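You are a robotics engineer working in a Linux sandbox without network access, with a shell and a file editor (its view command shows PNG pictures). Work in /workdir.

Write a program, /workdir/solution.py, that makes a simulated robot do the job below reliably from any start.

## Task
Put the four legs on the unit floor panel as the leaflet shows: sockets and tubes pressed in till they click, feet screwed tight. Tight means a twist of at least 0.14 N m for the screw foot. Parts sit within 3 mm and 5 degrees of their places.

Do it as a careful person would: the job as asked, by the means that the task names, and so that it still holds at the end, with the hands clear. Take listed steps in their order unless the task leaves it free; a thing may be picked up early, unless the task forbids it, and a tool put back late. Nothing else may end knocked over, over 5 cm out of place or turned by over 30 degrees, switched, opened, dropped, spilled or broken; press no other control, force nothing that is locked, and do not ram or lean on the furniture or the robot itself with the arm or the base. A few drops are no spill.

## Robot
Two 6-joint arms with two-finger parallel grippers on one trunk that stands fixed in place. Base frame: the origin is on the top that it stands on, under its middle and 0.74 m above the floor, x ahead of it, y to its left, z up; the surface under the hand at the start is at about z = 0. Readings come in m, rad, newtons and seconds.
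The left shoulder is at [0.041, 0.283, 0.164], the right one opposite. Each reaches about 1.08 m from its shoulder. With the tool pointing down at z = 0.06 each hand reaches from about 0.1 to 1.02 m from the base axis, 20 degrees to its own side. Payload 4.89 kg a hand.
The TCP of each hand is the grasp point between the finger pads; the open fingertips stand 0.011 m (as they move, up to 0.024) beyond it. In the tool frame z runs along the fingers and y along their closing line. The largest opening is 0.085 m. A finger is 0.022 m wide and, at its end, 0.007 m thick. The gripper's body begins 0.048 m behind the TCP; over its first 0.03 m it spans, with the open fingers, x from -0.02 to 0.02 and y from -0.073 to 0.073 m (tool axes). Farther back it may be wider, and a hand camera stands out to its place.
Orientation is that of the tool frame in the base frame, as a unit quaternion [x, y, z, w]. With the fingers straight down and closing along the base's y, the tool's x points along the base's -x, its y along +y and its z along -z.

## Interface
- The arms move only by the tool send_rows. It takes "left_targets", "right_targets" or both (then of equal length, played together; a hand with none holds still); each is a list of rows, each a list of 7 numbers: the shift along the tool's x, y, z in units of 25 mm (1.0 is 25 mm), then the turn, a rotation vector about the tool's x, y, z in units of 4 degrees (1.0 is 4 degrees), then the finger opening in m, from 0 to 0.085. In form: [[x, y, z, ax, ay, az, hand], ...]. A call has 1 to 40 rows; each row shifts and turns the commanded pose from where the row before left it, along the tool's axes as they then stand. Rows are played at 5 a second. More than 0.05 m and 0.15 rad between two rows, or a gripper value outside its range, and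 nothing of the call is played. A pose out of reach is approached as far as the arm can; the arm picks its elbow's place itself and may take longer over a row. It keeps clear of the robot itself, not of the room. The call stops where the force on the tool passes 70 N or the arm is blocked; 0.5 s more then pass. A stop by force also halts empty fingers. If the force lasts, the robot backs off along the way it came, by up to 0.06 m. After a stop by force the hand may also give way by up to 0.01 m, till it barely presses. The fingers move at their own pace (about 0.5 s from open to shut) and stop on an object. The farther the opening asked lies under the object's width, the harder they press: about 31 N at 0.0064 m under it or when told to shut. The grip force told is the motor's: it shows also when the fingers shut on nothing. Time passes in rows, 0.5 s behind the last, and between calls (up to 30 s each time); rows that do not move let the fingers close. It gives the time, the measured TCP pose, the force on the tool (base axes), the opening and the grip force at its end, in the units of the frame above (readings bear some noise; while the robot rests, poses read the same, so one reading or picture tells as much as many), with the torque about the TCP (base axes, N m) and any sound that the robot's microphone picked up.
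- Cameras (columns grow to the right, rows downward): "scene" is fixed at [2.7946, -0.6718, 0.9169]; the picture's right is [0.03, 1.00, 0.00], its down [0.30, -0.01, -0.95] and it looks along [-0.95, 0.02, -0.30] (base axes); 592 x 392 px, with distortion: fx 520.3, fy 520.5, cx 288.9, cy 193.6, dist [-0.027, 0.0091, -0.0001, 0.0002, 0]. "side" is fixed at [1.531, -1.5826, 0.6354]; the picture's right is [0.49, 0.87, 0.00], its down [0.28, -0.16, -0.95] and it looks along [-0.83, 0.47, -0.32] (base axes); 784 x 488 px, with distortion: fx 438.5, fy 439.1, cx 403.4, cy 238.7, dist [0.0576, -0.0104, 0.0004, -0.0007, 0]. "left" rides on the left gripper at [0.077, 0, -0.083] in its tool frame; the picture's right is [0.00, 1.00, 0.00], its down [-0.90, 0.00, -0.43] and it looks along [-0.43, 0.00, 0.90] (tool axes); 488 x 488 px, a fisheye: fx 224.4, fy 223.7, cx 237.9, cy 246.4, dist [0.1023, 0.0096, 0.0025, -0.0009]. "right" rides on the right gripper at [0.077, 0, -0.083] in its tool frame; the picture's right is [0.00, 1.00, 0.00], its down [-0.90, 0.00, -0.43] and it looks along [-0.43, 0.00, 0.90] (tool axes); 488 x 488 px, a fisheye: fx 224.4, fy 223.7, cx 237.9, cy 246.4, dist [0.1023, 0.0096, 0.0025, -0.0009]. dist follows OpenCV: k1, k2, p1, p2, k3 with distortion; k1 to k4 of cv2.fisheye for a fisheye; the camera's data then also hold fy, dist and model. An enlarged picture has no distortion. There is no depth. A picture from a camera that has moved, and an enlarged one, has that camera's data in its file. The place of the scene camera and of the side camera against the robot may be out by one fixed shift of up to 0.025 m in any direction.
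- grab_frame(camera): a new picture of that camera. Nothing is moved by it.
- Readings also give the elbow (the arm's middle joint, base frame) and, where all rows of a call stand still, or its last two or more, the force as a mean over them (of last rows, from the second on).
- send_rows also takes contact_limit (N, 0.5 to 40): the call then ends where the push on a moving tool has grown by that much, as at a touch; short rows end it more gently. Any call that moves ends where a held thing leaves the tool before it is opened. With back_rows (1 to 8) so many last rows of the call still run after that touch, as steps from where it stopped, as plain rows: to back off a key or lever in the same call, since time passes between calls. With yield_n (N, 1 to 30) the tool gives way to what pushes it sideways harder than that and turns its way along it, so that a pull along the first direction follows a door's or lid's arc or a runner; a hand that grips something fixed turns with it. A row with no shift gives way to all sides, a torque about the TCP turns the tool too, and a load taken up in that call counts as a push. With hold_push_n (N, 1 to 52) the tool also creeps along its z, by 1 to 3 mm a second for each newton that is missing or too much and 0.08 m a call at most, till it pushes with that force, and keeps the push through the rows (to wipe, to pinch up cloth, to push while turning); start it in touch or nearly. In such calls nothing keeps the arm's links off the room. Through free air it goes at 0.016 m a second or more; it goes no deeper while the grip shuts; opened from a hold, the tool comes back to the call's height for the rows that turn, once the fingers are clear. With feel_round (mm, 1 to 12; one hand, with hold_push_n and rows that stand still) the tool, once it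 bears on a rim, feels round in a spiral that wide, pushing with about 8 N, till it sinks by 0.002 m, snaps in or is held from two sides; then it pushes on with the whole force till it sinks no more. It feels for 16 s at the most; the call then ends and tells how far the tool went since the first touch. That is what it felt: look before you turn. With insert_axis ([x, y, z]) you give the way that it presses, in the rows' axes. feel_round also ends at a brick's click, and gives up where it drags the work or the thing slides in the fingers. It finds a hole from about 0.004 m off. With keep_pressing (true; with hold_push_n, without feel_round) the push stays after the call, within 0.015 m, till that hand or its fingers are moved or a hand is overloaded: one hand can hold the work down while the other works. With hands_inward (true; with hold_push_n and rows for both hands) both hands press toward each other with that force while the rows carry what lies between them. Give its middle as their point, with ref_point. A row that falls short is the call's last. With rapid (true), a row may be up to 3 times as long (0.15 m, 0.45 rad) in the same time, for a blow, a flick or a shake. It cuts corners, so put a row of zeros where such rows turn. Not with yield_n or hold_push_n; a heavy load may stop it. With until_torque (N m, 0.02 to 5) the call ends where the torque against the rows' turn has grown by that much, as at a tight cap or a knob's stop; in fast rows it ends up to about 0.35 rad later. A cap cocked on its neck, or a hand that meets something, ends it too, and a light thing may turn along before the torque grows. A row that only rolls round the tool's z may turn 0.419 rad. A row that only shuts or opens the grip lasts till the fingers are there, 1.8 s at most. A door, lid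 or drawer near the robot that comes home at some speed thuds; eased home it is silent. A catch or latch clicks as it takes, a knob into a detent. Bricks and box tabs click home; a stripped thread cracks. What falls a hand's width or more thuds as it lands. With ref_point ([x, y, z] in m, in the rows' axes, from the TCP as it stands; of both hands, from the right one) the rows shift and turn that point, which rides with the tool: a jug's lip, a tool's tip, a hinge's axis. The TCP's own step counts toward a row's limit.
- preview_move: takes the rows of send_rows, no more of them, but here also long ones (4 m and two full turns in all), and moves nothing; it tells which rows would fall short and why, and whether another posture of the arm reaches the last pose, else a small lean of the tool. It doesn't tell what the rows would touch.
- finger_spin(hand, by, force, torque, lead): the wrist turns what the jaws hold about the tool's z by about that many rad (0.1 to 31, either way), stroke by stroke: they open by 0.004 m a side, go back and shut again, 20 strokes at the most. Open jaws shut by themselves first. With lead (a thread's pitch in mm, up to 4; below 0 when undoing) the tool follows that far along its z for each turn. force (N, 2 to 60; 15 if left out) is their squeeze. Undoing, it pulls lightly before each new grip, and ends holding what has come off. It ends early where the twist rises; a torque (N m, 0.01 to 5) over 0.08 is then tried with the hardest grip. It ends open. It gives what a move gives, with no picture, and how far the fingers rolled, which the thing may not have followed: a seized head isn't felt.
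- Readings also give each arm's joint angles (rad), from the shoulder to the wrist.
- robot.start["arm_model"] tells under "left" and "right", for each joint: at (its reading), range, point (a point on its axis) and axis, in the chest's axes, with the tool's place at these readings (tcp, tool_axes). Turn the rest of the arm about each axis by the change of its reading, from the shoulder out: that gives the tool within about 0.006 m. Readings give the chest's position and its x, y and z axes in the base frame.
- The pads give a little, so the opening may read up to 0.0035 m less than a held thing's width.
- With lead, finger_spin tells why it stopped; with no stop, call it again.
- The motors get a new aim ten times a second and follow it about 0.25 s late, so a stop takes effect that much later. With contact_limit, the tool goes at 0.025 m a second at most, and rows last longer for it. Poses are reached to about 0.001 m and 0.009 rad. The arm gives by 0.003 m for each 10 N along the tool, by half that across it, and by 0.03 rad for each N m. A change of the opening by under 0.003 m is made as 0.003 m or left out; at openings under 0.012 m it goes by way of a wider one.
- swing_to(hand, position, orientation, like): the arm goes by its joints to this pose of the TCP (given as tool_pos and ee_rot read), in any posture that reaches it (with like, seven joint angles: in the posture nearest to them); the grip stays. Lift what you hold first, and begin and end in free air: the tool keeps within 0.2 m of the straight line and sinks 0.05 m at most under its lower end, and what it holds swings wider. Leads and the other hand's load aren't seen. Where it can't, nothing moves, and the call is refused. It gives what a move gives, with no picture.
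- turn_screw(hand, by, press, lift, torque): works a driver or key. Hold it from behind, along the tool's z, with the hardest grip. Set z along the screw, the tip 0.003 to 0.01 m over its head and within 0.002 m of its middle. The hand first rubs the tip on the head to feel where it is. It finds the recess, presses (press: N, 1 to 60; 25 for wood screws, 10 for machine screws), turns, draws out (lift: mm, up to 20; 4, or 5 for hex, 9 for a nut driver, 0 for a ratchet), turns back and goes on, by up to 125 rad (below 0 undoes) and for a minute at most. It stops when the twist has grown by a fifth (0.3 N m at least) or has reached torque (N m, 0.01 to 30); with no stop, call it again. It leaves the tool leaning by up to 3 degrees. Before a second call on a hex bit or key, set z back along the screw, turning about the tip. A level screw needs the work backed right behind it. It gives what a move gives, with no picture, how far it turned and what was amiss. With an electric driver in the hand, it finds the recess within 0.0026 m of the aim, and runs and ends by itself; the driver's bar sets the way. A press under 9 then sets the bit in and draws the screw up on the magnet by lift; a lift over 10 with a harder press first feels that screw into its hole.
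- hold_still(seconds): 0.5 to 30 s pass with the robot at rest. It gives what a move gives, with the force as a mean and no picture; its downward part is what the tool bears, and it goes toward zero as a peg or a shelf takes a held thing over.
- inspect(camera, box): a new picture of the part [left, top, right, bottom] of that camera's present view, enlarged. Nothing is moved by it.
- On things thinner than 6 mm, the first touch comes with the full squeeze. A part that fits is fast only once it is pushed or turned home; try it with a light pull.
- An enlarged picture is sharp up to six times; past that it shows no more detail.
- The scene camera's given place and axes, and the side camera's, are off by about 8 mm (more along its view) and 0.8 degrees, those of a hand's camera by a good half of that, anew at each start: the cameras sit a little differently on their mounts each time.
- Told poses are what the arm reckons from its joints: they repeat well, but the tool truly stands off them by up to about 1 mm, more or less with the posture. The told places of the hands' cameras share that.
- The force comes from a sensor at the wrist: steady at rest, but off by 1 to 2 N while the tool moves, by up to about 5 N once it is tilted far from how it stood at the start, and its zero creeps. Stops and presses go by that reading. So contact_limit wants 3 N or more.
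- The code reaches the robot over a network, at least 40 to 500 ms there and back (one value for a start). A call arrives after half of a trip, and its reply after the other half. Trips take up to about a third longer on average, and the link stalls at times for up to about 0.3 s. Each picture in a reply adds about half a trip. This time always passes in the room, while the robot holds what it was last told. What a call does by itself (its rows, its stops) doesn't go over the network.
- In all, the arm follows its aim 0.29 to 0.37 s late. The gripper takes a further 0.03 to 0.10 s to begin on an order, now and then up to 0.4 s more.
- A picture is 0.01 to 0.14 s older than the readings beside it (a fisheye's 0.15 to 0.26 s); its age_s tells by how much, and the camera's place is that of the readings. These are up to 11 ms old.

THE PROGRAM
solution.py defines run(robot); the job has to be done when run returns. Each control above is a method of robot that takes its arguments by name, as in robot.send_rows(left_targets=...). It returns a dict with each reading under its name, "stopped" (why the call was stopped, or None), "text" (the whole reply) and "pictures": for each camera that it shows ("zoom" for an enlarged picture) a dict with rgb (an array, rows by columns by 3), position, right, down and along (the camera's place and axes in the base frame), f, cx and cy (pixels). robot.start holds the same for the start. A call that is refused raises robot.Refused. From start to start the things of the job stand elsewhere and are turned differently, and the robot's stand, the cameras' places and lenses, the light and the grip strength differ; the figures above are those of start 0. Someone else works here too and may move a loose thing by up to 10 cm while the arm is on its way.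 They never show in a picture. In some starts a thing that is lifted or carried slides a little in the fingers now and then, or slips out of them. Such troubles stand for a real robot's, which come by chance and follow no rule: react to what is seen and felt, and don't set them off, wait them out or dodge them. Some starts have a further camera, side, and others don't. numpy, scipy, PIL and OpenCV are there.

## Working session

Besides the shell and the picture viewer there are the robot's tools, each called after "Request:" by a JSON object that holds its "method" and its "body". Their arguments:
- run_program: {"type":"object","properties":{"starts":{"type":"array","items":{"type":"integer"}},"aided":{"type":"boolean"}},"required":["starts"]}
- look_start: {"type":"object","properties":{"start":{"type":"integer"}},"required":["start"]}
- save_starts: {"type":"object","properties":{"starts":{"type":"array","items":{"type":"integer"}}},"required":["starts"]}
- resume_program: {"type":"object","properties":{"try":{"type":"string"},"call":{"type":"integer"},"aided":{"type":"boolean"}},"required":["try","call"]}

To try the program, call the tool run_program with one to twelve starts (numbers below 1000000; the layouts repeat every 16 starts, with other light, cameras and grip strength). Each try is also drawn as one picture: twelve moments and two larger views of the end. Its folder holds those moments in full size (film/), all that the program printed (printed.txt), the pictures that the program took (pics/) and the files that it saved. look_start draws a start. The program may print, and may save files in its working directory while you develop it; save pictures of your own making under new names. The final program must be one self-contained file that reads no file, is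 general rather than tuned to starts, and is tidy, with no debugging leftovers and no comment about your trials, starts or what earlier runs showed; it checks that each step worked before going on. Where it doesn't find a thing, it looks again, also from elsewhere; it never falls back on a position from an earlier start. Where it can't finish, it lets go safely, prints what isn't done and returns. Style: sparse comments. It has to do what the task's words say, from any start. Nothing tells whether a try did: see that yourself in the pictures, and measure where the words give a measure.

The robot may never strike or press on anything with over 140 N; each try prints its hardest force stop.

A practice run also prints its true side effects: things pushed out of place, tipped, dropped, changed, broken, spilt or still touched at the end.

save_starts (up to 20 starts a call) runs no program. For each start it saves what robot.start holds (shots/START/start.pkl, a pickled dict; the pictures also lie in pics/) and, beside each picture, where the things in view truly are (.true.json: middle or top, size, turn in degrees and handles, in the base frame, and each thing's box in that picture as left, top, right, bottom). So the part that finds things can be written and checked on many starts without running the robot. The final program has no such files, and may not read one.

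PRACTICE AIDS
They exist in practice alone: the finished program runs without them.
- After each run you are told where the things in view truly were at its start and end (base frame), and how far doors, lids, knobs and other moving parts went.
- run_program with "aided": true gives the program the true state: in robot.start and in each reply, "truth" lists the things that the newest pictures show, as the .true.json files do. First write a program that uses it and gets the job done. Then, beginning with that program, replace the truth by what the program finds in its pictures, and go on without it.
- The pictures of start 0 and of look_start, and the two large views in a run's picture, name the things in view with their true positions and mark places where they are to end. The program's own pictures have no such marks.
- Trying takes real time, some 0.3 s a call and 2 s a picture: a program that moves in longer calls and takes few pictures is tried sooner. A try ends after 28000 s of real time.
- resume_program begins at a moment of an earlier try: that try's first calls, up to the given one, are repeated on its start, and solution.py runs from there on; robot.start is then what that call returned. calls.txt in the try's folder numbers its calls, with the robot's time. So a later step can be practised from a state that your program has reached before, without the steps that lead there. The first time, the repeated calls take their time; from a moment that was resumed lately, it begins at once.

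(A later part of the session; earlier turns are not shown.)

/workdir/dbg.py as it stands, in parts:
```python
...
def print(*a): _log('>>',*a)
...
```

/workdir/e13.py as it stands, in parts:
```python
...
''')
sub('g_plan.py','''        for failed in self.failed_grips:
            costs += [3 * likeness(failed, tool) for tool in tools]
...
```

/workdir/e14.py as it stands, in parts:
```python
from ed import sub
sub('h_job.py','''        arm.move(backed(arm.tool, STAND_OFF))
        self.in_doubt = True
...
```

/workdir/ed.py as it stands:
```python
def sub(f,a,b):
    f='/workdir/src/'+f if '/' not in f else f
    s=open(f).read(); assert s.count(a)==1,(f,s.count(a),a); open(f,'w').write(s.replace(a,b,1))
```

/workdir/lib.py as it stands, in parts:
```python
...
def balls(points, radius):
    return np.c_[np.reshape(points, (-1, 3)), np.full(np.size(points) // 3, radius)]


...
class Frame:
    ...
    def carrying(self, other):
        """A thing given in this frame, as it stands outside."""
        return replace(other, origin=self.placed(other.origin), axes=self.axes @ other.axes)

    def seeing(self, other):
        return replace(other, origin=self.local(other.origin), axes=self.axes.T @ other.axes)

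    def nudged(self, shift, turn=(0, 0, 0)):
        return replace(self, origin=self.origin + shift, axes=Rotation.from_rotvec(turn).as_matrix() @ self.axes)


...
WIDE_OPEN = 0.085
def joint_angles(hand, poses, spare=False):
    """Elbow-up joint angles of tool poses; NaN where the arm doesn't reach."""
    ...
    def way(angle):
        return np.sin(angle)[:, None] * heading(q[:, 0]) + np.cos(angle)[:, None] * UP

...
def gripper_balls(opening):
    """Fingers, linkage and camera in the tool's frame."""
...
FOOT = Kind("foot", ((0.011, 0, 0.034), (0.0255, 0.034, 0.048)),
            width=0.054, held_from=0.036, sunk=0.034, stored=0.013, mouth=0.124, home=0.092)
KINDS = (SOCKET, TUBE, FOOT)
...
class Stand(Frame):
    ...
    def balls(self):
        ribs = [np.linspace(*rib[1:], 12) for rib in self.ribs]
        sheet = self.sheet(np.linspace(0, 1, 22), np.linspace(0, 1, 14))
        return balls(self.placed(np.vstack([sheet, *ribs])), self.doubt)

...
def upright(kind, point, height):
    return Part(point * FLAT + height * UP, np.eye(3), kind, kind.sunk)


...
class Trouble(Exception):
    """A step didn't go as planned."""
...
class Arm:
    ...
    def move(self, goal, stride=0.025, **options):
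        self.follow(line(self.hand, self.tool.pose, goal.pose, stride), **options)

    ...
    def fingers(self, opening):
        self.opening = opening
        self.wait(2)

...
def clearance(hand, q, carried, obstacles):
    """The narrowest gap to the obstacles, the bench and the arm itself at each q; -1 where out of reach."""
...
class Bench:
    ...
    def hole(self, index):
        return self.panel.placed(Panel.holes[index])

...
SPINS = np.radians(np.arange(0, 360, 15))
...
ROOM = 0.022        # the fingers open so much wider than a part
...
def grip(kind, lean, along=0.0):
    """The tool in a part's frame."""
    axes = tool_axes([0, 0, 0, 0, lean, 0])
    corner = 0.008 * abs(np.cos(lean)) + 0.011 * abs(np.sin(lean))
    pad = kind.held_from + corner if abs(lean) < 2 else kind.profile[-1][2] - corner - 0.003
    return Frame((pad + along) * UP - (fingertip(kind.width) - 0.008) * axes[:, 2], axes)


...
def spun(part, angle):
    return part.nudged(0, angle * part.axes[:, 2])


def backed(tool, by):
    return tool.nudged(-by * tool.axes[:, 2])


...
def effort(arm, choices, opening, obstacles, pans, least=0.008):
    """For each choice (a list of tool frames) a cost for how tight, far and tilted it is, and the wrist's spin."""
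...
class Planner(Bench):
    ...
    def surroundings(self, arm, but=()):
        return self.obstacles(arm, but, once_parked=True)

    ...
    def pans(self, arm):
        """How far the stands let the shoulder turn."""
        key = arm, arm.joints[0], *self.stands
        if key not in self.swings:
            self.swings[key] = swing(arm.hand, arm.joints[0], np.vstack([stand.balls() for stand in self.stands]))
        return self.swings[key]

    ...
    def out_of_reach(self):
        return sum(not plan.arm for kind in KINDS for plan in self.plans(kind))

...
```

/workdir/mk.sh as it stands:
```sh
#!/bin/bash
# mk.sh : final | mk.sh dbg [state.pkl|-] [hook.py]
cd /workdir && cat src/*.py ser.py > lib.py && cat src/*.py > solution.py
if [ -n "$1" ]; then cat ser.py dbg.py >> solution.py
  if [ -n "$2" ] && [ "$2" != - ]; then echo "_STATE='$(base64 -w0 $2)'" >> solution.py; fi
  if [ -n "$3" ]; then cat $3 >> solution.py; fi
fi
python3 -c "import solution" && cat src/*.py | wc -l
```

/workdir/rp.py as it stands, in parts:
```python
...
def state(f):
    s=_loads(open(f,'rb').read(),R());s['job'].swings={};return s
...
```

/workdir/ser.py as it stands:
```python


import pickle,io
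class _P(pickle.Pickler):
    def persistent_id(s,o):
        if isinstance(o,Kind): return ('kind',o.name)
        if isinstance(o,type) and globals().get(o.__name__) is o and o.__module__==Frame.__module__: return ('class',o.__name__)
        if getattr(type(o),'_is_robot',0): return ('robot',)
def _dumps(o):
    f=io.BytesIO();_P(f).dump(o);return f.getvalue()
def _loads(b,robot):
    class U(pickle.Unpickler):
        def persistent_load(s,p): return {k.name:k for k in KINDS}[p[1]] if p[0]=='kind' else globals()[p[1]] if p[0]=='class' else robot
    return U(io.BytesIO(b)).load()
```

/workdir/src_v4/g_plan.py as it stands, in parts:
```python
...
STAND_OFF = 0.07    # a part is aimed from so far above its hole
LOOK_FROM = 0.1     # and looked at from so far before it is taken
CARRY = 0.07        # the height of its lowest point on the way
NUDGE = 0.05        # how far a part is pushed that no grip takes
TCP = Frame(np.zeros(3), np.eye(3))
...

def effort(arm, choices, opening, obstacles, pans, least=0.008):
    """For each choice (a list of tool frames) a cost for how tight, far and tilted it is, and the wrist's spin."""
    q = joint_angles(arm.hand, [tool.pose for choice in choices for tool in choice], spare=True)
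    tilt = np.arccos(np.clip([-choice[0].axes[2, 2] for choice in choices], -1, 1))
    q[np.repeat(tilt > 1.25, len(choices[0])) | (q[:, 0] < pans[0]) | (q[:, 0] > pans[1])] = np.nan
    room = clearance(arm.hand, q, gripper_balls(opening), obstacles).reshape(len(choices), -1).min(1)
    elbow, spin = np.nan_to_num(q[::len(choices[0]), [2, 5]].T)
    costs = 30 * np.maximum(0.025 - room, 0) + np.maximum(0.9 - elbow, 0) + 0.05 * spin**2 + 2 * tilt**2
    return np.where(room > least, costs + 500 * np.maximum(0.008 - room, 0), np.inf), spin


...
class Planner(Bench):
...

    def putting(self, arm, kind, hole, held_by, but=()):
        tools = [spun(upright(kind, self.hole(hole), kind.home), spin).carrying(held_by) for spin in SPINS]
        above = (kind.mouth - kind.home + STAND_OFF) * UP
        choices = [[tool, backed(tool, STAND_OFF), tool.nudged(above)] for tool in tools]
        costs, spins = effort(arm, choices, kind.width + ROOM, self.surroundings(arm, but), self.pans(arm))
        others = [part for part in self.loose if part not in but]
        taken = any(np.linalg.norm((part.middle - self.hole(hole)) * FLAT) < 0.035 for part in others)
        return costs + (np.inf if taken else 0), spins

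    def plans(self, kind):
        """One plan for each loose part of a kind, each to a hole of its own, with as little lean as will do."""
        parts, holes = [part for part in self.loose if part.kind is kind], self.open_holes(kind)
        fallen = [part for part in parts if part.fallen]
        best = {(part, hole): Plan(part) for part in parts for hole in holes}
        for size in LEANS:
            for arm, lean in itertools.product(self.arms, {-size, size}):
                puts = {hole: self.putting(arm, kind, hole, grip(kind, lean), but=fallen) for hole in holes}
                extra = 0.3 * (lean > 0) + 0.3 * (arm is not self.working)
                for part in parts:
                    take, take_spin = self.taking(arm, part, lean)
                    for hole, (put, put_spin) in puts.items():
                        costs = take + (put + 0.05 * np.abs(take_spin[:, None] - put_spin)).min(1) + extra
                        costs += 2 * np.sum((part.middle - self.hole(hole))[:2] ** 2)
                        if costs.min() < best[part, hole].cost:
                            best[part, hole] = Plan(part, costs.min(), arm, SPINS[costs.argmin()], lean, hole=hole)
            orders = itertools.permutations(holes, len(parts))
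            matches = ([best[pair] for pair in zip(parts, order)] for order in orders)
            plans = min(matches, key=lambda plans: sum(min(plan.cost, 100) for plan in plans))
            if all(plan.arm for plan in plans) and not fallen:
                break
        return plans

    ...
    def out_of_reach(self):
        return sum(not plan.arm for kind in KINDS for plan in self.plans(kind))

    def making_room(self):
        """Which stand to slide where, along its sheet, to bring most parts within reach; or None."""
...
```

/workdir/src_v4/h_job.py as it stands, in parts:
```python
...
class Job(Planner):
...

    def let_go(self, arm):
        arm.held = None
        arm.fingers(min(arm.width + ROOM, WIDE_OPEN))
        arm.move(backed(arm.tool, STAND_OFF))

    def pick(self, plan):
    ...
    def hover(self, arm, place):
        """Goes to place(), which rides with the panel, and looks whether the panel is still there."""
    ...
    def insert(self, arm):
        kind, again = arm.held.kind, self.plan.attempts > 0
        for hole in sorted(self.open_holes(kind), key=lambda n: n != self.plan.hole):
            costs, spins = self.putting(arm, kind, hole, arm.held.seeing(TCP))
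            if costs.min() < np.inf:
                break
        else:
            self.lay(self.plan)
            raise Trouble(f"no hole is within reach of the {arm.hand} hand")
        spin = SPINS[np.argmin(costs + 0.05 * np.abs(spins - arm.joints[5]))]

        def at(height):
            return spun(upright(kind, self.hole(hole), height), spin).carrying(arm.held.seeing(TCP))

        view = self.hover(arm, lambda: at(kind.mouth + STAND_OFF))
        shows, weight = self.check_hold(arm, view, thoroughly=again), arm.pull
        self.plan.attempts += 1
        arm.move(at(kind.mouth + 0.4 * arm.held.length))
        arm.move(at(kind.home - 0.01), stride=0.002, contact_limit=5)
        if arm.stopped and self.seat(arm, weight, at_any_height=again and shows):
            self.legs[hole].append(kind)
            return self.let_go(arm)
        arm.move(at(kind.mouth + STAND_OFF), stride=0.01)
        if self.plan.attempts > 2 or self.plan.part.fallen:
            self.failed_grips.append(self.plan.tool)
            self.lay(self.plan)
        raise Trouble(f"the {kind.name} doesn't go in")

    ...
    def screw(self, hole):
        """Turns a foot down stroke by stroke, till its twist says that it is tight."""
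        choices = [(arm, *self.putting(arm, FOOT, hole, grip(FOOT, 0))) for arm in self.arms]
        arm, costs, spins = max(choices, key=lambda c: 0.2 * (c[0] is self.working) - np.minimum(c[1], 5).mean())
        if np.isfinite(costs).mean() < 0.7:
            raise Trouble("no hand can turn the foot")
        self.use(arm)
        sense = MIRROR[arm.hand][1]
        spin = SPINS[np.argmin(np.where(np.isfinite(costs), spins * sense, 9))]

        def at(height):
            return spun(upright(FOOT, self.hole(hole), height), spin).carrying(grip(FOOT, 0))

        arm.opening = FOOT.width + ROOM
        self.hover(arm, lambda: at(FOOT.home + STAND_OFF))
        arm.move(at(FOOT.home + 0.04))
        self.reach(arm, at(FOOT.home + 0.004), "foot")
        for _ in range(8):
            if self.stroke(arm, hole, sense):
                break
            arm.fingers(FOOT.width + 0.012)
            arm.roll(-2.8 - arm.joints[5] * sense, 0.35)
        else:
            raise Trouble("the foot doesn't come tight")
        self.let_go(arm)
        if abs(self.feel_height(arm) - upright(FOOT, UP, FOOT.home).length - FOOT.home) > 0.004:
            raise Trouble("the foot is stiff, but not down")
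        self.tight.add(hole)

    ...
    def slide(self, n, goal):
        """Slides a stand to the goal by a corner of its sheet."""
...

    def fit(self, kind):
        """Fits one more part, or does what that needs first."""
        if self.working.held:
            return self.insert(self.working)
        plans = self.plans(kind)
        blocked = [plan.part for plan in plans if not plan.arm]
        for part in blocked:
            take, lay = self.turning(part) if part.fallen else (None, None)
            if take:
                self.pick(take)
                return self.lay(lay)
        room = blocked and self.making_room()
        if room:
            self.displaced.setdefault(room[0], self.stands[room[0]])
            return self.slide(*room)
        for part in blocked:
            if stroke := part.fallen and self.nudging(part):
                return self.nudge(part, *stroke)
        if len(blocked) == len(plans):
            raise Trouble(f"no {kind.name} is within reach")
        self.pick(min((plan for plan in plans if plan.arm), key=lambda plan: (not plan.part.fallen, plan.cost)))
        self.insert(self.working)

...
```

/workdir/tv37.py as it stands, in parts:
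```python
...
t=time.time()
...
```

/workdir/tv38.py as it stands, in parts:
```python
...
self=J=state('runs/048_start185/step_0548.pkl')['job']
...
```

```bash
cd /workdir && cat > t_screw4.py <<'E'
from rp import *
seen={}
for d in sorted(glob.glob('/workdir/runs/0*_start*')):
    n=int(d.split('start')[1])
    st=sorted(glob.glob(d+'/step_*.pkl'))
    if len(st)<10 or int(os.path.basename(d)[:3])<40: continue
    seen[n%16]=st
def scr(J,arm,hole,up):
    tools=[spun(upright(FOOT,J.hole(hole),FOOT.home),spin).carrying(grip(FOOT,0)) for spin in SPINS]
    ch=[[t,backed(t,up)] for t in tools]
    q=joint_angles(arm.hand,[t.pose for c in ch for t in c],spare=True)
    room=clearance(arm.hand,q,gripper_balls(FOOT.width+ROOM),np.vstack([s.balls() for s in J.stands])).reshape(-1,2).min(1)
    c=effort(arm,ch,FOOT.width+ROOM,J.surroundings(arm),J.pans(arm))[0]
    return np.isfinite(c).mean(),np.min(room[room>-0.5],initial=1)
for k in sorted(seen):
    J=state(seen[k][1])['job'];J.loose=[];J.legs=[list(KINDS) for _ in range(4)]
    print(k,end=': ')
    for h in range(4):
        print(' '.join('%s %.2f/%4.0f'%(a.hand[0],s,r*1000) for a in J.arms for s,r in [scr(J,a,h,0.045)]),end=' | ')
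    print()
E
python3 t_screw4.py
```

```text
0: l 0.92/  84 r 0.00/ -23 | l 0.96/  84 r 0.96/  11 | l 0.96/  84 r 0.92/  52 | l 0.96/  84 r 0.00/  -3 | 
1: l 0.96/  84 r 0.92/  54 | l 0.92/  84 r 0.92/  84 | l 0.96/  84 r 0.96/  84 | l 0.96/  84 r 0.92/  80 | 
2: l 0.92/  84 r 0.96/  35 | l 0.92/  84 r 0.96/  12 | l 0.92/  84 r 0.96/  33 | l 0.96/  84 r 0.96/  40 | 
3: l 0.96/  84 r 0.96/  50 | l 0.96/  84 r 0.96/  84 | l 0.96/  84 r 0.96/  84 | l 0.96/  84 r 0.92/  65 | 
4: l 0.92/  84 r 0.92/  33 | l 0.92/  84 r 0.92/  66 | l 0.92/  84 r 0.96/  72 | l 0.92/  84 r 0.96/  78 | 
5: l 0.96/  84 r 0.92/  36 | l 0.96/  84 r 0.92/  80 | l 0.96/  84 r 0.96/  84 | l 0.96/  84 r 0.92/  63 | 
6: l 0.96/  84 r 0.96/  37 | l 0.96/  84 r 0.96/  75 | l 0.96/  84 r 0.96/  84 | l 0.96/  84 r 0.92/  55 | 
7: l 0.96/  84 r 0.92/  12 | l 0.92/  84 r 0.92/  51 | l 0.92/  84 r 0.96/  84 | l 0.92/  84 r 0.92/  52 | 
8: l 0.96/  84 r 0.00/ -15 | l 0.92/  84 r 0.92/  13 | l 0.92/  84 r 0.96/  56 | l 0.96/  84 r 0.92/  10 | 
9: l 0.96/  80 r 0.92/  48 | l 0.96/  84 r 0.96/  54 | l 0.92/  68 r 0.96/  84 | l 0.96/  67 r 0.96/  84 | 
10: l 0.92/  82 r 0.92/  35 | l 0.96/  84 r 0.96/  14 | l 0.96/  73 r 0.96/  84 | l 0.92/  67 r 0.96/  84 | 
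11: l 0.96/  40 r 0.96/  84 | l 0.00/1000 r 0.96/  84 | l 0.00/1000 r 0.92/  81 | l 0.00/1000 r 0.92/  38 | 
12: l 0.96/  84 r 0.00/ -10 | l 0.92/  84 r 0.92/  21 | l 0.96/  84 r 0.96/  61 | l 0.96/  84 r 0.96/  18 | 
13: l 0.92/  43 r 0.92/  75 | l 0.96/  75 r 0.92/  50 | l 0.96/  28 r 0.92/  84 | l 0.96/  14 r 0.92/  84 | 
14: l 0.96/  84 r 0.96/  12 | l 0.92/  84 r 0.96/  42 | l 0.96/  84 r 0.96/  84 | l 0.96/  84 r 0.92/  46 | 
15: l 0.92/  81 r 0.92/  45 | l 0.96/  84 r 0.96/  51 | l 0.92/  69 r 0.96/  84 | l 0.96/  67 r 0.96/  84 | 
```

```bash
cd /workdir && cat > e_screw.py <<'E'
from ed import sub
sub('g_plan.py','''LOOK_FROM = 0.1     # and looked at from so far before it is taken
''','''LOOK_FROM = 0.1     # and looked at from so far before it is taken
ABOVE_FOOT = 0.045  # the hand comes from so far above a foot to turn it
''')
sub('g_plan.py','''def effort(arm, choices, opening, obstacles, pans, least=0.008):''','''def effort(arm, choices, opening, obstacles, pans, least=0.008, spare=1.0):''')
sub('g_plan.py','''for choice in choices for tool in choice], spare=True)''','''for choice in choices for tool in choice], spare)''')
sub('g_plan.py','''    def putting(self, arm, kind, hole, held_by, but=()):''','''    def putting(self, arm, kind, hole, held_by, but=(), margin=1.0):''')
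sub('g_plan.py','''        costs, spins = effort(arm, choices, kind.width + ROOM, self.surroundings(arm, but), self.pans(arm))
''','''        obstacles = self.surroundings(arm, but)
        costs, spins = effort(arm, choices, kind.width + ROOM, obstacles, self.pans(arm), 0.008 * margin, margin)
''')
sub('g_plan.py','''    def plans(self, kind):''','''    def screwing(self, hole):
        """Each arm whose wrist has room to turn the foot in a hole, with the costs and angles of its spins."""
        tools = [spun(upright(FOOT, self.hole(hole), FOOT.home), spin).carrying(grip(FOOT, 0)) for spin in SPINS]
        choices = [[tool, backed(tool, ABOVE_FOOT)] for tool in tools]
        ways = [(arm, *effort(arm, choices, FOOT.width + ROOM, self.surroundings(arm), self.pans(arm)))
                for arm in self.arms]
        return [(arm, costs, spins) for arm, costs, spins in ways if np.isfinite(costs).mean() > 0.7]

    def plans(self, kind):''')
sub('g_plan.py','''        return sum(not plan.arm for kind in KINDS for plan in self.plans(kind))
''','''        parts = sum(not plan.arm for kind in KINDS for plan in self.plans(kind))
        return parts + sum(not self.screwing(hole) for hole in range(4))
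''')
sub('h_job.py','''    def let_go(self, arm):
        arm.held = None
        arm.fingers(min(arm.width + ROOM, WIDE_OPEN))
        arm.move(backed(arm.tool, STAND_OFF))
''','''    def let_go(self, arm, back=STAND_OFF):
        arm.held = None
        arm.fingers(min(arm.width + ROOM, WIDE_OPEN))
        arm.move(backed(arm.tool, back))
''')
sub('h_job.py','''self.putting(arm, kind, hole, arm.held.seeing(TCP))''','''self.putting(arm, kind, hole, arm.held.seeing(TCP), margin=0.7)''')
sub('h_job.py','''        choices = [(arm, *self.putting(arm, FOOT, hole, grip(FOOT, 0))) for arm in self.arms]
        arm, costs, spins = max(choices, key=lambda c: 0.2 * (c[0] is self.working) - np.minimum(c[1], 5).mean())
        if np.isfinite(costs).mean() < 0.7:
            raise Trouble("no hand can turn the foot")
''','''        while not (ways := self.screwing(hole)):
            if not self.make_room():
                raise Trouble("no hand can turn the foot")
        arm, costs, spins = min(ways, key=lambda way: np.minimum(way[1], 5).mean() - 0.2 * (way[0] is self.working))
''')
sub('h_job.py','''        self.hover(arm, lambda: at(FOOT.home + STAND_OFF))
        arm.move(at(FOOT.home + 0.04))
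''','''        self.hover(arm, lambda: at(FOOT.home + ABOVE_FOOT))
        arm.move(at(FOOT.home + ABOVE_FOOT - 0.005))
''')
sub('h_job.py','''        self.let_go(arm)
        if abs(self.feel_height''','''        self.let_go(arm, ABOVE_FOOT)
        if abs(self.feel_height''')
sub('h_job.py','''    def fit(self, kind):''','''    def make_room(self):
        """Slides a stand aside if that brings more within reach; tells whether it does."""
        choice = self.making_room()
        if choice:
            self.displaced.setdefault(choice[0], self.stands[choice[0]])
            self.slide(*choice)
        return bool(choice)

    def fit(self, kind):''')
sub('h_job.py','''        room = blocked and self.making_room()
        if room:
            self.displaced.setdefault(room[0], self.stands[room[0]])
            return self.slide(*room)
''','''        if blocked and self.make_room():
            return
''')
E
python3 e_screw.py && ./mk.sh dbg && diff <(cat src_v4/*.py) <(cat src/*.py) | head -120; awk 'length>120' src/*.py
```

```text
1691
1105a1106
> ABOVE_FOOT = 0.045  # the hand comes from so far above a foot to turn it
1149c1150
< def effort(arm, choices, opening, obstacles, pans, least=0.008):
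---
> def effort(arm, choices, opening, obstacles, pans, least=0.008, spare=1.0):
1151c1152
<     q = joint_angles(arm.hand, [tool.pose for choice in choices for tool in choice], spare=True)
---
>     q = joint_angles(arm.hand, [tool.pose for choice in choices for tool in choice], spare)
1214c1215
<     def putting(self, arm, kind, hole, held_by, but=()):
---
>     def putting(self, arm, kind, hole, held_by, but=(), margin=1.0):
1218c1219,1220
<         costs, spins = effort(arm, choices, kind.width + ROOM, self.surroundings(arm, but), self.pans(arm))
---
>         obstacles = self.surroundings(arm, but)
>         costs, spins = effort(arm, choices, kind.width + ROOM, obstacles, self.pans(arm), 0.008 * margin, margin)
1222a1225,1232
>     def screwing(self, hole):
>         """Each arm whose wrist has room to turn the foot in a hole, with the costs and angles of its spins."""
>         tools = [spun(upright(FOOT, self.hole(hole), FOOT.home), spin).carrying(grip(FOOT, 0)) for spin in SPINS]
>         choices = [[tool, backed(tool, ABOVE_FOOT)] for tool in tools]
>         ways = [(arm, *effort(arm, choices, FOOT.width + ROOM, self.surroundings(arm), self.pans(arm)))
>                 for arm in self.arms]
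>         return [(arm, costs, spins) for arm, costs, spins in ways if np.isfinite(costs).mean() > 0.7]
> 
1314c1324,1325
<         return sum(not plan.arm for kind in KINDS for plan in self.plans(kind))
---
>         parts = sum(not plan.arm for kind in KINDS for plan in self.plans(kind))
>         return parts + sum(not self.screwing(hole) for hole in range(4))
1362c1373
<     def let_go(self, arm):
---
>     def let_go(self, arm, back=STAND_OFF):
1365c1376
<         arm.move(backed(arm.tool, STAND_OFF))
---
>         arm.move(backed(arm.tool, back))
1440c1451
<             costs, spins = self.putting(arm, kind, hole, arm.held.seeing(TCP))
---
>             costs, spins = self.putting(arm, kind, hole, arm.held.seeing(TCP), margin=0.7)
1492,1495c1503,1506
<         choices = [(arm, *self.putting(arm, FOOT, hole, grip(FOOT, 0))) for arm in self.arms]
<         arm, costs, spins = max(choices, key=lambda c: 0.2 * (c[0] is self.working) - np.minimum(c[1], 5).mean())
<         if np.isfinite(costs).mean() < 0.7:
<             raise Trouble("no hand can turn the foot")
---
>         while not (ways := self.screwing(hole)):
>             if not self.make_room():
>                 raise Trouble("no hand can turn the foot")
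>         arm, costs, spins = min(ways, key=lambda way: np.minimum(way[1], 5).mean() - 0.2 * (way[0] is self.working))
1504,1505c1515,1516
<         self.hover(arm, lambda: at(FOOT.home + STAND_OFF))
<         arm.move(at(FOOT.home + 0.04))
---
>         self.hover(arm, lambda: at(FOOT.home + ABOVE_FOOT))
>         arm.move(at(FOOT.home + ABOVE_FOOT - 0.005))
1514c1525
<         self.let_go(arm)
---
>         self.let_go(arm, ABOVE_FOOT)
1570a1582,1589
>     def make_room(self):
>         """Slides a stand aside if that brings more within reach; tells whether it does."""
>         choice = self.making_room()
>         if choice:
>             self.displaced.setdefault(choice[0], self.stands[choice[0]])
>             self.slide(*choice)
>         return bool(choice)
> 
1582,1585c1601,1602
<         room = blocked and self.making_room()
<         if room:
<             self.displaced.setdefault(room[0], self.stands[room[0]])
<             return self.slide(*room)
---
>         if blocked and self.make_room():
>             return
```

```bash
cd /workdir && cat > e_screw2.py <<'E'
from ed import sub
sub('h_job.py','''        while not (ways := self.screwing(hole)):
            if not self.make_room():
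                raise Trouble("no hand can turn the foot")
''','''        ways = self.screwing(hole)
        if not ways:
            if self.make_room():
                return
            raise Trouble("no hand can turn the foot")
''')
E
python3 e_screw2.py && ./mk.sh dbg && cat > t_screw5.py <<'E'
from rp import *
import time
J=state('/workdir/runs/058_start4011/step_0437.pkl')['job']
p0=J.panel
for dx in (0,0.002,0.01,0.02,0.025,0.03):
    J.panel=p0.nudged(np.array([dx,0,0]))
    print('panel farther by',dx,[(a.hand,round(np.isfinite(c).mean(),2)) for a,c,s in J.screwing(3)])
J.panel=p0;s0=J.stands[0]
for d in ([0.03,0,0],[0.06,0,0],[0.09,0,0],[0.12,0,0],[0.09,0.1,0]):
    J.stands[0]=s0.nudged(np.array(d));J.swings={}
    t=time.time();n=J.out_of_reach();r=n and J.making_room()
    print('leaflet moved',d,[len(J.screwing(h)) for h in range(4)],n,r and (r[0],r[1].origin),round(time.time()-t,1))
E
python3 t_screw5.py
```

```text
1693
panel farther by 0 [('right', np.float64(0.92))]
panel farther by 0.002 [('right', np.float64(0.92))]
panel farther by 0.01 [('right', np.float64(0.92))]
panel farther by 0.02 []
panel farther by 0.025 []
panel farther by 0.03 []
leaflet moved [0.03, 0, 0] [2, 1, 1, 1] 0 0 0.4
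leaflet moved [0.06, 0, 0] [2, 1, 1, 1] 0 0 0.4
leaflet moved [0.09, 0, 0] [2, 1, 1, 1] 0 0 0.4
leaflet moved [0.12, 0, 0] [2, 1, 1, 1] 0 0 0.4
leaflet moved [0.09, 0.1, 0] [2, 1, 1, 1] 0 0 0.4
```

```bash
cd /workdir && cat > t_screw5.py <<'E'
from rp import *
import time
J=state('/workdir/runs/058_start4011/step_0437.pkl')['job']
p0=J.panel;arm=J.arms[1]
for dx in (0.012,0.015,0.018,0.02,0.022,0.025):
    J.panel=p0.nudged(np.array([dx,0,0]))
    t=spun(upright(FOOT,J.hole(3),FOOT.home),0).carrying(grip(FOOT,0))
    q=joint_angles('right',[t.pose,backed(t,ABOVE_FOOT).pose])
    t0=time.time();n=J.out_of_reach();r=n and J.making_room()
    print(dx,q[:,2],clearance('right',q,gripper_balls(0.076),J.stands[0].balls()),n,r and (r[0],r[1].origin),round(time.time()-t0,1))
E
python3 t_screw5.py
```

```text
0.012 [0.587 0.453] [0.024 0.021] 0 0 0.2
0.015 [0.563 0.422] [0.02  0.016] 0 0 0.1
0.018 [0.538 0.389] [0.016 0.011] 0 0 0.1
0.02 [0.521 0.365] [0.014 0.007] 1 (0, array([ 0.419, -0.519,  0.   ])) 6.5
0.022 [0.503 0.34 ] [0.011 0.003] 1 (0, array([ 0.419, -0.519,  0.   ])) 6.6
0.025 [0.475 0.297] [ 0.006 -0.004] 1 None 7.1
```

Request:
{"method": "run_program", "body": {"starts": [219,235,251,208,216,220], "aided": true}}

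```text
start 219: the simulator could not run this start; take another

start 235: the program ran to its end; ended at 1023 s after 497 calls; force stops 0; side effects: none; picture: runs/059_start235/film.png
truly, at the start (base frame, m): unit floor panel middle [0.759, -0.231, 0.009], turned 81.0 degrees; leg socket middle [0.707, -0.627, 0.032], turned 91.0 degrees; leg tube middle [0.897, -0.623, 0.059], turned 91.0 degrees; screw foot middle [0.707, 0.027, 0.037], turned 87.0 degrees; leg socket middle [0.705, -0.527, 0.032], turned 91.0 degrees; leg tube middle [0.897, 0.015, 0.059], turned 87.0 degrees; screw foot middle [0.713, 0.126, 0.037], turned 87.0 degrees; leg socket middle [0.799, -0.625, 0.032], turned 91.0 degrees; leg tube middle [0.895, -0.523, 0.059], turned 91.0 degrees; screw foot middle [0.799, 0.021, 0.037], turned 87.0 degrees; leg socket middle [0.797, -0.525, 0.032], turned 91.0 degrees; leg tube middle [0.903, 0.115, 0.059], turned 87.0 degrees; screw foot middle [0.805, 0.121, 0.037], turned 87.0 degrees; unit floor leaflet middle [0.401, -0.281, 0.133], turned 100.0 degrees; unit floor parts board middle [0.81, 0.071, 0.023], turned 87.0 degrees; brown spares box tuck flap middle [0.34, 0.318, 0.002], turned to -0.0 degrees (shut 90.0, open 0.0)
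truly, at the end (base frame, m): unit floor panel middle [0.759, -0.232, 0.009], turned 80.0 degrees; leg socket middle [0.648, -0.303, 0.027], turned 120.0 degrees; leg tube middle [0.835, -0.338, 0.074], turned 107.0 degrees; screw foot middle [0.835, -0.338, 0.116], turned 66.0 degrees; leg socket middle [0.681, -0.126, 0.027], turned 122.0 degrees; leg tube middle [0.867, -0.16, 0.074], turned 71.0 degrees; screw foot middle [0.648, -0.303, 0.116], turned 65.0 degrees; leg socket middle [0.835, -0.338, 0.027], turned 120.0 degrees; leg tube middle [0.648, -0.303, 0.074], turned 106.0 degrees; screw foot middle [0.867, -0.16, 0.116], turned 80.0 degrees; leg socket middle [0.867, -0.16, 0.027], turned 121.0 degrees; leg tube middle [0.681, -0.126, 0.074], turned 72.0 degrees; screw foot middle [0.681, -0.126, 0.116], turned 80.0 degrees
truly, parts that move: brown spares box tuck flap turns from 90 (shut) to 0 (open) degrees: -0 at the start, -0 to -0 on the way, -0 at the end; brown spares box front wall turns from 90 (shut) to 0 (open) degrees: 0 at the start, 0 to 0 on the way, 0 at the end; brown spares box left lid wing turns from 90 (shut) to 0 (open) degrees: 0 at the start, 0 to 0 on the way, 0 at the end
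[497 1023s] >> done
[497 1023s] end

start 251: the program ran to its end; ended at 1012 s after 498 calls; force stops 0; side effects: none; picture: runs/059_start251/film.png
truly, at the start (base frame, m): unit floor panel middle [0.759, -0.232, 0.009], turned 81.0 degrees; leg socket middle [0.707, -0.627, 0.032], turned 91.0 degrees; leg tube middle [0.897, -0.624, 0.059], turned 91.0 degrees; screw foot middle [0.707, 0.026, 0.037], turned 87.0 degrees; leg socket middle [0.705, -0.527, 0.032], turned 91.0 degrees; leg tube middle [0.897, 0.015, 0.059], turned 87.0 degrees; screw foot middle [0.713, 0.126, 0.037], turned 87.0 degrees; leg socket middle [0.799, -0.626, 0.032], turned 91.0 degrees; leg tube middle [0.895, -0.524, 0.059], turned 91.0 degrees; screw foot middle [0.799, 0.021, 0.037], turned 87.0 degrees; leg socket middle [0.797, -0.526, 0.032], turned 91.0 degrees; leg tube middle [0.903, 0.115, 0.059], turned 87.0 degrees; screw foot middle [0.805, 0.121, 0.037], turned 87.0 degrees; unit floor leaflet middle [0.403, -0.285, 0.133], turned 100.0 degrees; unit floor parts board middle [0.81, 0.07, 0.023], turned 87.0 degrees; brown spares box tuck flap middle [0.34, 0.318, 0.002], turned to -0.0 degrees (shut 90.0, open 0.0)
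truly, at the end (base frame, m): unit floor panel middle [0.753, -0.231, 0.009], turned 80.0 degrees; leg socket middle [0.643, -0.303, 0.027], turned 121.0 degrees; leg tube middle [0.831, -0.336, 0.074], turned 106.0 degrees; screw foot middle [0.643, -0.303, 0.116], turned 63.0 degrees; leg socket middle [0.674, -0.126, 0.027], turned 121.0 degrees; leg tube middle [0.861, -0.158, 0.074], turned 70.0 degrees; screw foot middle [0.861, -0.158, 0.116], turned 82.0 degrees; leg socket middle [0.831, -0.336, 0.027], turned 120.0 degrees; leg tube middle [0.643, -0.303, 0.074], turned 106.0 degrees; screw foot middle [0.831, -0.336, 0.116], turned 64.0 degrees; leg socket middle [0.861, -0.158, 0.027], turned 106.0 degrees; leg tube middle [0.674, -0.126, 0.074], turned 56.0 degrees; screw foot middle [0.674, -0.126, 0.116], turned 80.0 degrees; brown spares box front wall middle [0.34, 0.703, 0.002], turned to 0.0 degrees (shut 90.0, open 0.0)
truly, parts that move: brown spares box tuck flap turns from 90 (shut) to 0 (open) degrees: -0 at the start, -0 to -0 on the way, -0 at the end; brown spares box left back ear turns from 90 (shut) to 0 (open) degrees: 0 at the start, 0 to 0 on the way, 0 at the end; brown spares box left lid wing turns from 90 (shut) to 0 (open) degrees: 0 at the start, 0 to 0 on the way, 0 at the end; brown spares box front wall turns from 90 (shut) to 0 (open) degrees: 0 at the start, 0 to 0 on the way, 0 at the end
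[498 1012s] >> done
[498 1012s] end

start 208: the program ran to its end; ended at 1296 s after 565 calls; force stops 0; side effects: none; picture: runs/059_start208/film.png
truly, at the start (base frame, m): unit floor panel middle [0.522, -0.13, 0.009], turned 129.0 degrees; leg socket middle [0.732, -0.463, 0.032], turned 126.0 degrees; leg tube middle [0.886, -0.353, 0.059], turned 126.0 degrees; screw foot middle [0.293, -0.011, 0.037], turned 135.0 degrees; leg socket middle [0.673, -0.382, 0.032], turned 126.0 degrees; leg tube middle [0.428, 0.124, 0.059], turned 135.0 degrees; screw foot middle [0.223, 0.06, 0.037], turned 135.0 degrees; leg socket middle [0.806, -0.41, 0.032], turned 126.0 degrees; leg tube middle [0.828, -0.271, 0.059], turned 126.0 degrees; screw foot middle [0.359, 0.054, 0.037], turned 135.0 degrees; leg socket middle [0.748, -0.328, 0.032], turned 126.0 degrees; leg tube middle [0.357, 0.194, 0.059], turned 135.0 degrees; screw foot middle [0.288, 0.125, 0.037], turned 135.0 degrees; unit floor leaflet middle [0.298, -0.334, 0.133], turned 142.0 degrees; unit floor parts board middle [0.329, 0.095, 0.023], turned 135.0 degrees
truly, at the end (base frame, m): unit floor panel middle [0.522, -0.128, 0.009], turned 129.0 degrees; leg socket middle [0.504, -0.258, 0.027], turned 142.0 degrees; leg tube middle [0.504, -0.258, 0.074], turned 125.0 degrees; screw foot middle [0.504, -0.258, 0.116], turned 91.0 degrees; leg socket middle [0.391, -0.118, 0.027], turned 155.0 degrees; leg tube middle [0.538, 0.001, 0.074], turned 120.0 degrees; screw foot middle [0.391, -0.118, 0.116], turned 109.0 degrees; leg socket middle [0.652, -0.138, 0.027], turned 156.0 degrees; leg tube middle [0.652, -0.138, 0.074], turned 140.0 degrees; screw foot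 middle [0.652, -0.138, 0.116], turned 111.0 degrees; leg socket middle [0.538, 0.001, 0.027], turned 155.0 degrees; leg tube middle [0.391, -0.118, 0.074], turned 104.0 degrees; screw foot middle [0.538, 0.001, 0.116], turned 115.0 degrees
truly, parts that move: brown spares box tuck flap turns from 90 (shut) to 0 (open) degrees: -0 at the start, -0 to -0 on the way, -0 at the end; brown spares box left lid wing turns from 90 (shut) to 0 (open) degrees: 0 at the start, 0 to 0 on the way, 0 at the end
[565 1296s] >> done
[565 1296s] end

start 216: the program ran to its end; ended at 1008 s after 499 calls; force stops 0; side effects: none; picture: runs/059_start216/film.png
truly, at the start (base frame, m): unit floor panel middle [0.543, -0.056, 0.009], turned 134.0 degrees; leg socket middle [0.742, -0.381, 0.032], turned 138.0 degrees; leg tube middle [0.87, -0.24, 0.059], turned 138.0 degrees; screw foot middle [0.31, 0.046, 0.037], turned 133.0 degrees; leg socket middle [0.668, -0.314, 0.032], turned 138.0 degrees; leg tube middle [0.448, 0.176, 0.059], turned 133.0 degrees; screw foot middle [0.242, 0.118, 0.037], turned 133.0 degrees; leg socket middle [0.804, -0.313, 0.032], turned 138.0 degrees; leg tube middle [0.795, -0.173, 0.059], turned 138.0 degrees; screw foot middle [0.377, 0.109, 0.037], turned 133.0 degrees; leg socket middle [0.73, -0.246, 0.032], turned 138.0 degrees; leg tube middle [0.379, 0.249, 0.059], turned 133.0 degrees; screw foot middle [0.308, 0.181, 0.037], turned 133.0 degrees; unit floor leaflet middle [0.254, -0.283, 0.133], turned 140.0 degrees; unit floor parts board middle [0.348, 0.151, 0.023], turned 133.0 degrees
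truly, at the end (base frame, m): unit floor panel middle [0.543, -0.052, 0.009], turned 134.0 degrees; leg socket middle [0.536, -0.184, 0.027], turned 47.0 degrees; leg tube middle [0.536, -0.184, 0.074], turned 122.0 degrees; screw foot middle [0.536, -0.184, 0.116], turned 111.0 degrees; leg socket middle [0.411, -0.054, 0.027], turned 137.0 degrees; leg tube middle [0.411, -0.054, 0.074], turned 101.0 degrees; screw foot middle [0.411, -0.054, 0.116], turned 124.0 degrees; leg socket middle [0.673, -0.052, 0.027], turned 152.0 degrees; leg tube middle [0.673, -0.052, 0.074], turned 142.0 degrees; screw foot middle [0.673, -0.052, 0.116], turned 139.0 degrees; leg socket middle [0.548, 0.078, 0.027], turned 153.0 degrees; leg tube middle [0.548, 0.078, 0.074], turned 119.0 degrees; screw foot middle [0.548, 0.078, 0.116], turned 142.0 degrees
truly, parts that move: brown spares box left lid wing turns from 90 (shut) to 0 (open) degrees: 0 at the start, 0 to 0 on the way, 0 at the end
[499 1008s] >> done
[499 1008s] end

start 220: the program ran to its end; ended at 1155 s after 514 calls; force stops 0; side effects: none; picture: runs/059_start220/film.png
truly, at the start (base frame, m): unit floor panel middle [0.507, -0.05, 0.009], turned 137.0 degrees; leg socket middle [0.695, -0.338, 0.032], turned 132.0 degrees; leg tube middle [0.836, -0.211, 0.059], turned 132.0 degrees; screw foot middle [0.284, 0.081, 0.037], turned 136.0 degrees; leg socket middle [0.628, -0.264, 0.032], turned 132.0 degrees; leg tube middle [0.416, 0.218, 0.059], turned 136.0 degrees; screw foot middle [0.212, 0.151, 0.037], turned 136.0 degrees; leg socket middle [0.764, -0.276, 0.032], turned 132.0 degrees; leg tube middle [0.77, -0.137, 0.059], turned 132.0 degrees; screw foot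 middle [0.348, 0.148, 0.037], turned 136.0 degrees; leg socket middle [0.697, -0.202, 0.032], turned 132.0 degrees; leg tube middle [0.344, 0.287, 0.059], turned 136.0 degrees; screw foot middle [0.276, 0.217, 0.037], turned 136.0 degrees; unit floor leaflet middle [0.263, -0.3, 0.133], turned 140.0 degrees; unit floor parts board middle [0.318, 0.188, 0.023], turned 136.0 degrees
truly, at the end (base frame, m): unit floor panel middle [0.509, -0.045, 0.009], turned 138.0 degrees; leg socket middle [0.512, -0.176, 0.027], turned 134.0 degrees; leg tube middle [0.512, -0.176, 0.074], turned 118.0 degrees; screw foot middle [0.512, -0.176, 0.116], turned 146.0 degrees; leg socket middle [0.378, -0.057, 0.027], turned 133.0 degrees; leg tube middle [0.504, 0.085, 0.074], turned 121.0 degrees; screw foot middle [0.378, -0.057, 0.116], turned 130.0 degrees; leg socket middle [0.639, -0.035, 0.027], turned 150.0 degrees; leg tube middle [0.639, -0.035, 0.074], turned 133.0 degrees; screw foot middle [0.639, -0.035, 0.116], turned 128.0 degrees; leg socket middle [0.504, 0.085, 0.027], turned 148.0 degrees; leg tube middle [0.378, -0.057, 0.074], turned 97.0 degrees; screw foot middle [0.504, 0.085, 0.116], turned 127.0 degrees
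truly, parts that move: brown spares box left lid wing turns from 90 (shut) to 0 (open) degrees: 0 at the start, 0 to 0 on the way, 0 at the end; brown spares box tuck flap turns from 90 (shut) to 0 (open) degrees: -0 at the start, -0 to -0 on the way, -0 at the end
[514 1155s] >> done
[514 1155s] end
```

```bash
cd /workdir && for r in 235 251 208 216 220; do echo "== $r"; grep -h "stroke tight\|feel_height\|>>\|slide" runs/059_start$r/log.txt | cut -c1-80 | tr '\n' ';'; echo; done; rm -rf src_v5 && cp -r src src_v5 && ./mk.sh && cp solution.py v/final_candidate5.py && md5sum solution.py && grep -c "_log\|pickle\|open(" solution.py; python3 -m pyflakes solution.py 2>&1 | head
```

```text
== 235
[277 577s] stroke tight Tz=0.2;[282 584s] feel_height 0.1419;[347 728s] stroke tight Tz=0.24;[352 735s] feel_height 0.1418;[414 862s] stroke tight Tz=0.24;[419 870s] feel_height 0.1418;[489 1006s] stroke tight Tz=0.22;[494 1013s] feel_height 0.1416;[497 1023s] >> done;
== 251
[284 589s] stroke tight Tz=0.23;[289 596s] feel_height 0.1414;[358 737s] stroke tight Tz=0.19;[363 744s] feel_height 0.1421;[427 871s] stroke tight Tz=0.18;[432 878s] feel_height 0.1424;[490 995s] stroke tight Tz=0.17;[495 1002s] feel_height 0.1423;[498 1012s] >> done;
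== 208
[75 171s] slide 0 [ 0.4309 -0.4586  0.    ];[302 712s] stroke tight Tz=0.26;[307 720s] feel_height 0.1426;[372 866s] stroke tight Tz=0.2;[377 874s] feel_height 0.1429;[457 1042s] stroke tight Tz=0.23;[462 1050s] feel_height 0.1427;[530 1207s] stroke tight Tz=0.27;[535 1216s] feel_height 0.1429;[535 1216s] slide 0 [ 0.2994 -0.3344  0.    ];[565 1296s] >> done;
== 216
[272 572s] stroke tight Tz=0.2;[277 579s] feel_height 0.1422;[344 714s] stroke tight Tz=0.2;[349 721s] feel_height 0.1422;[414 845s] stroke tight Tz=0.22;[419 852s] feel_height 0.1424;[491 991s] stroke tight Tz=0.26;[496 998s] feel_height 0.1422;[499 1008s] >> done;
== 220
[278 641s] stroke tight Tz=0.22;[283 650s] feel_height 0.1420;[351 804s] stroke tight Tz=0.21;[356 812s] feel_height 0.1422;[427 967s] stroke tight Tz=0.23;[432 975s] feel_height 0.1421;[506 1135s] stroke tight Tz=0.19;[511 1144s] feel_height 0.1420;[514 1155s] >> done;
1693
e49157c4b017bef93f2330b57ef30df9  solution.py
0
python3.13: No module named pyflakes
```

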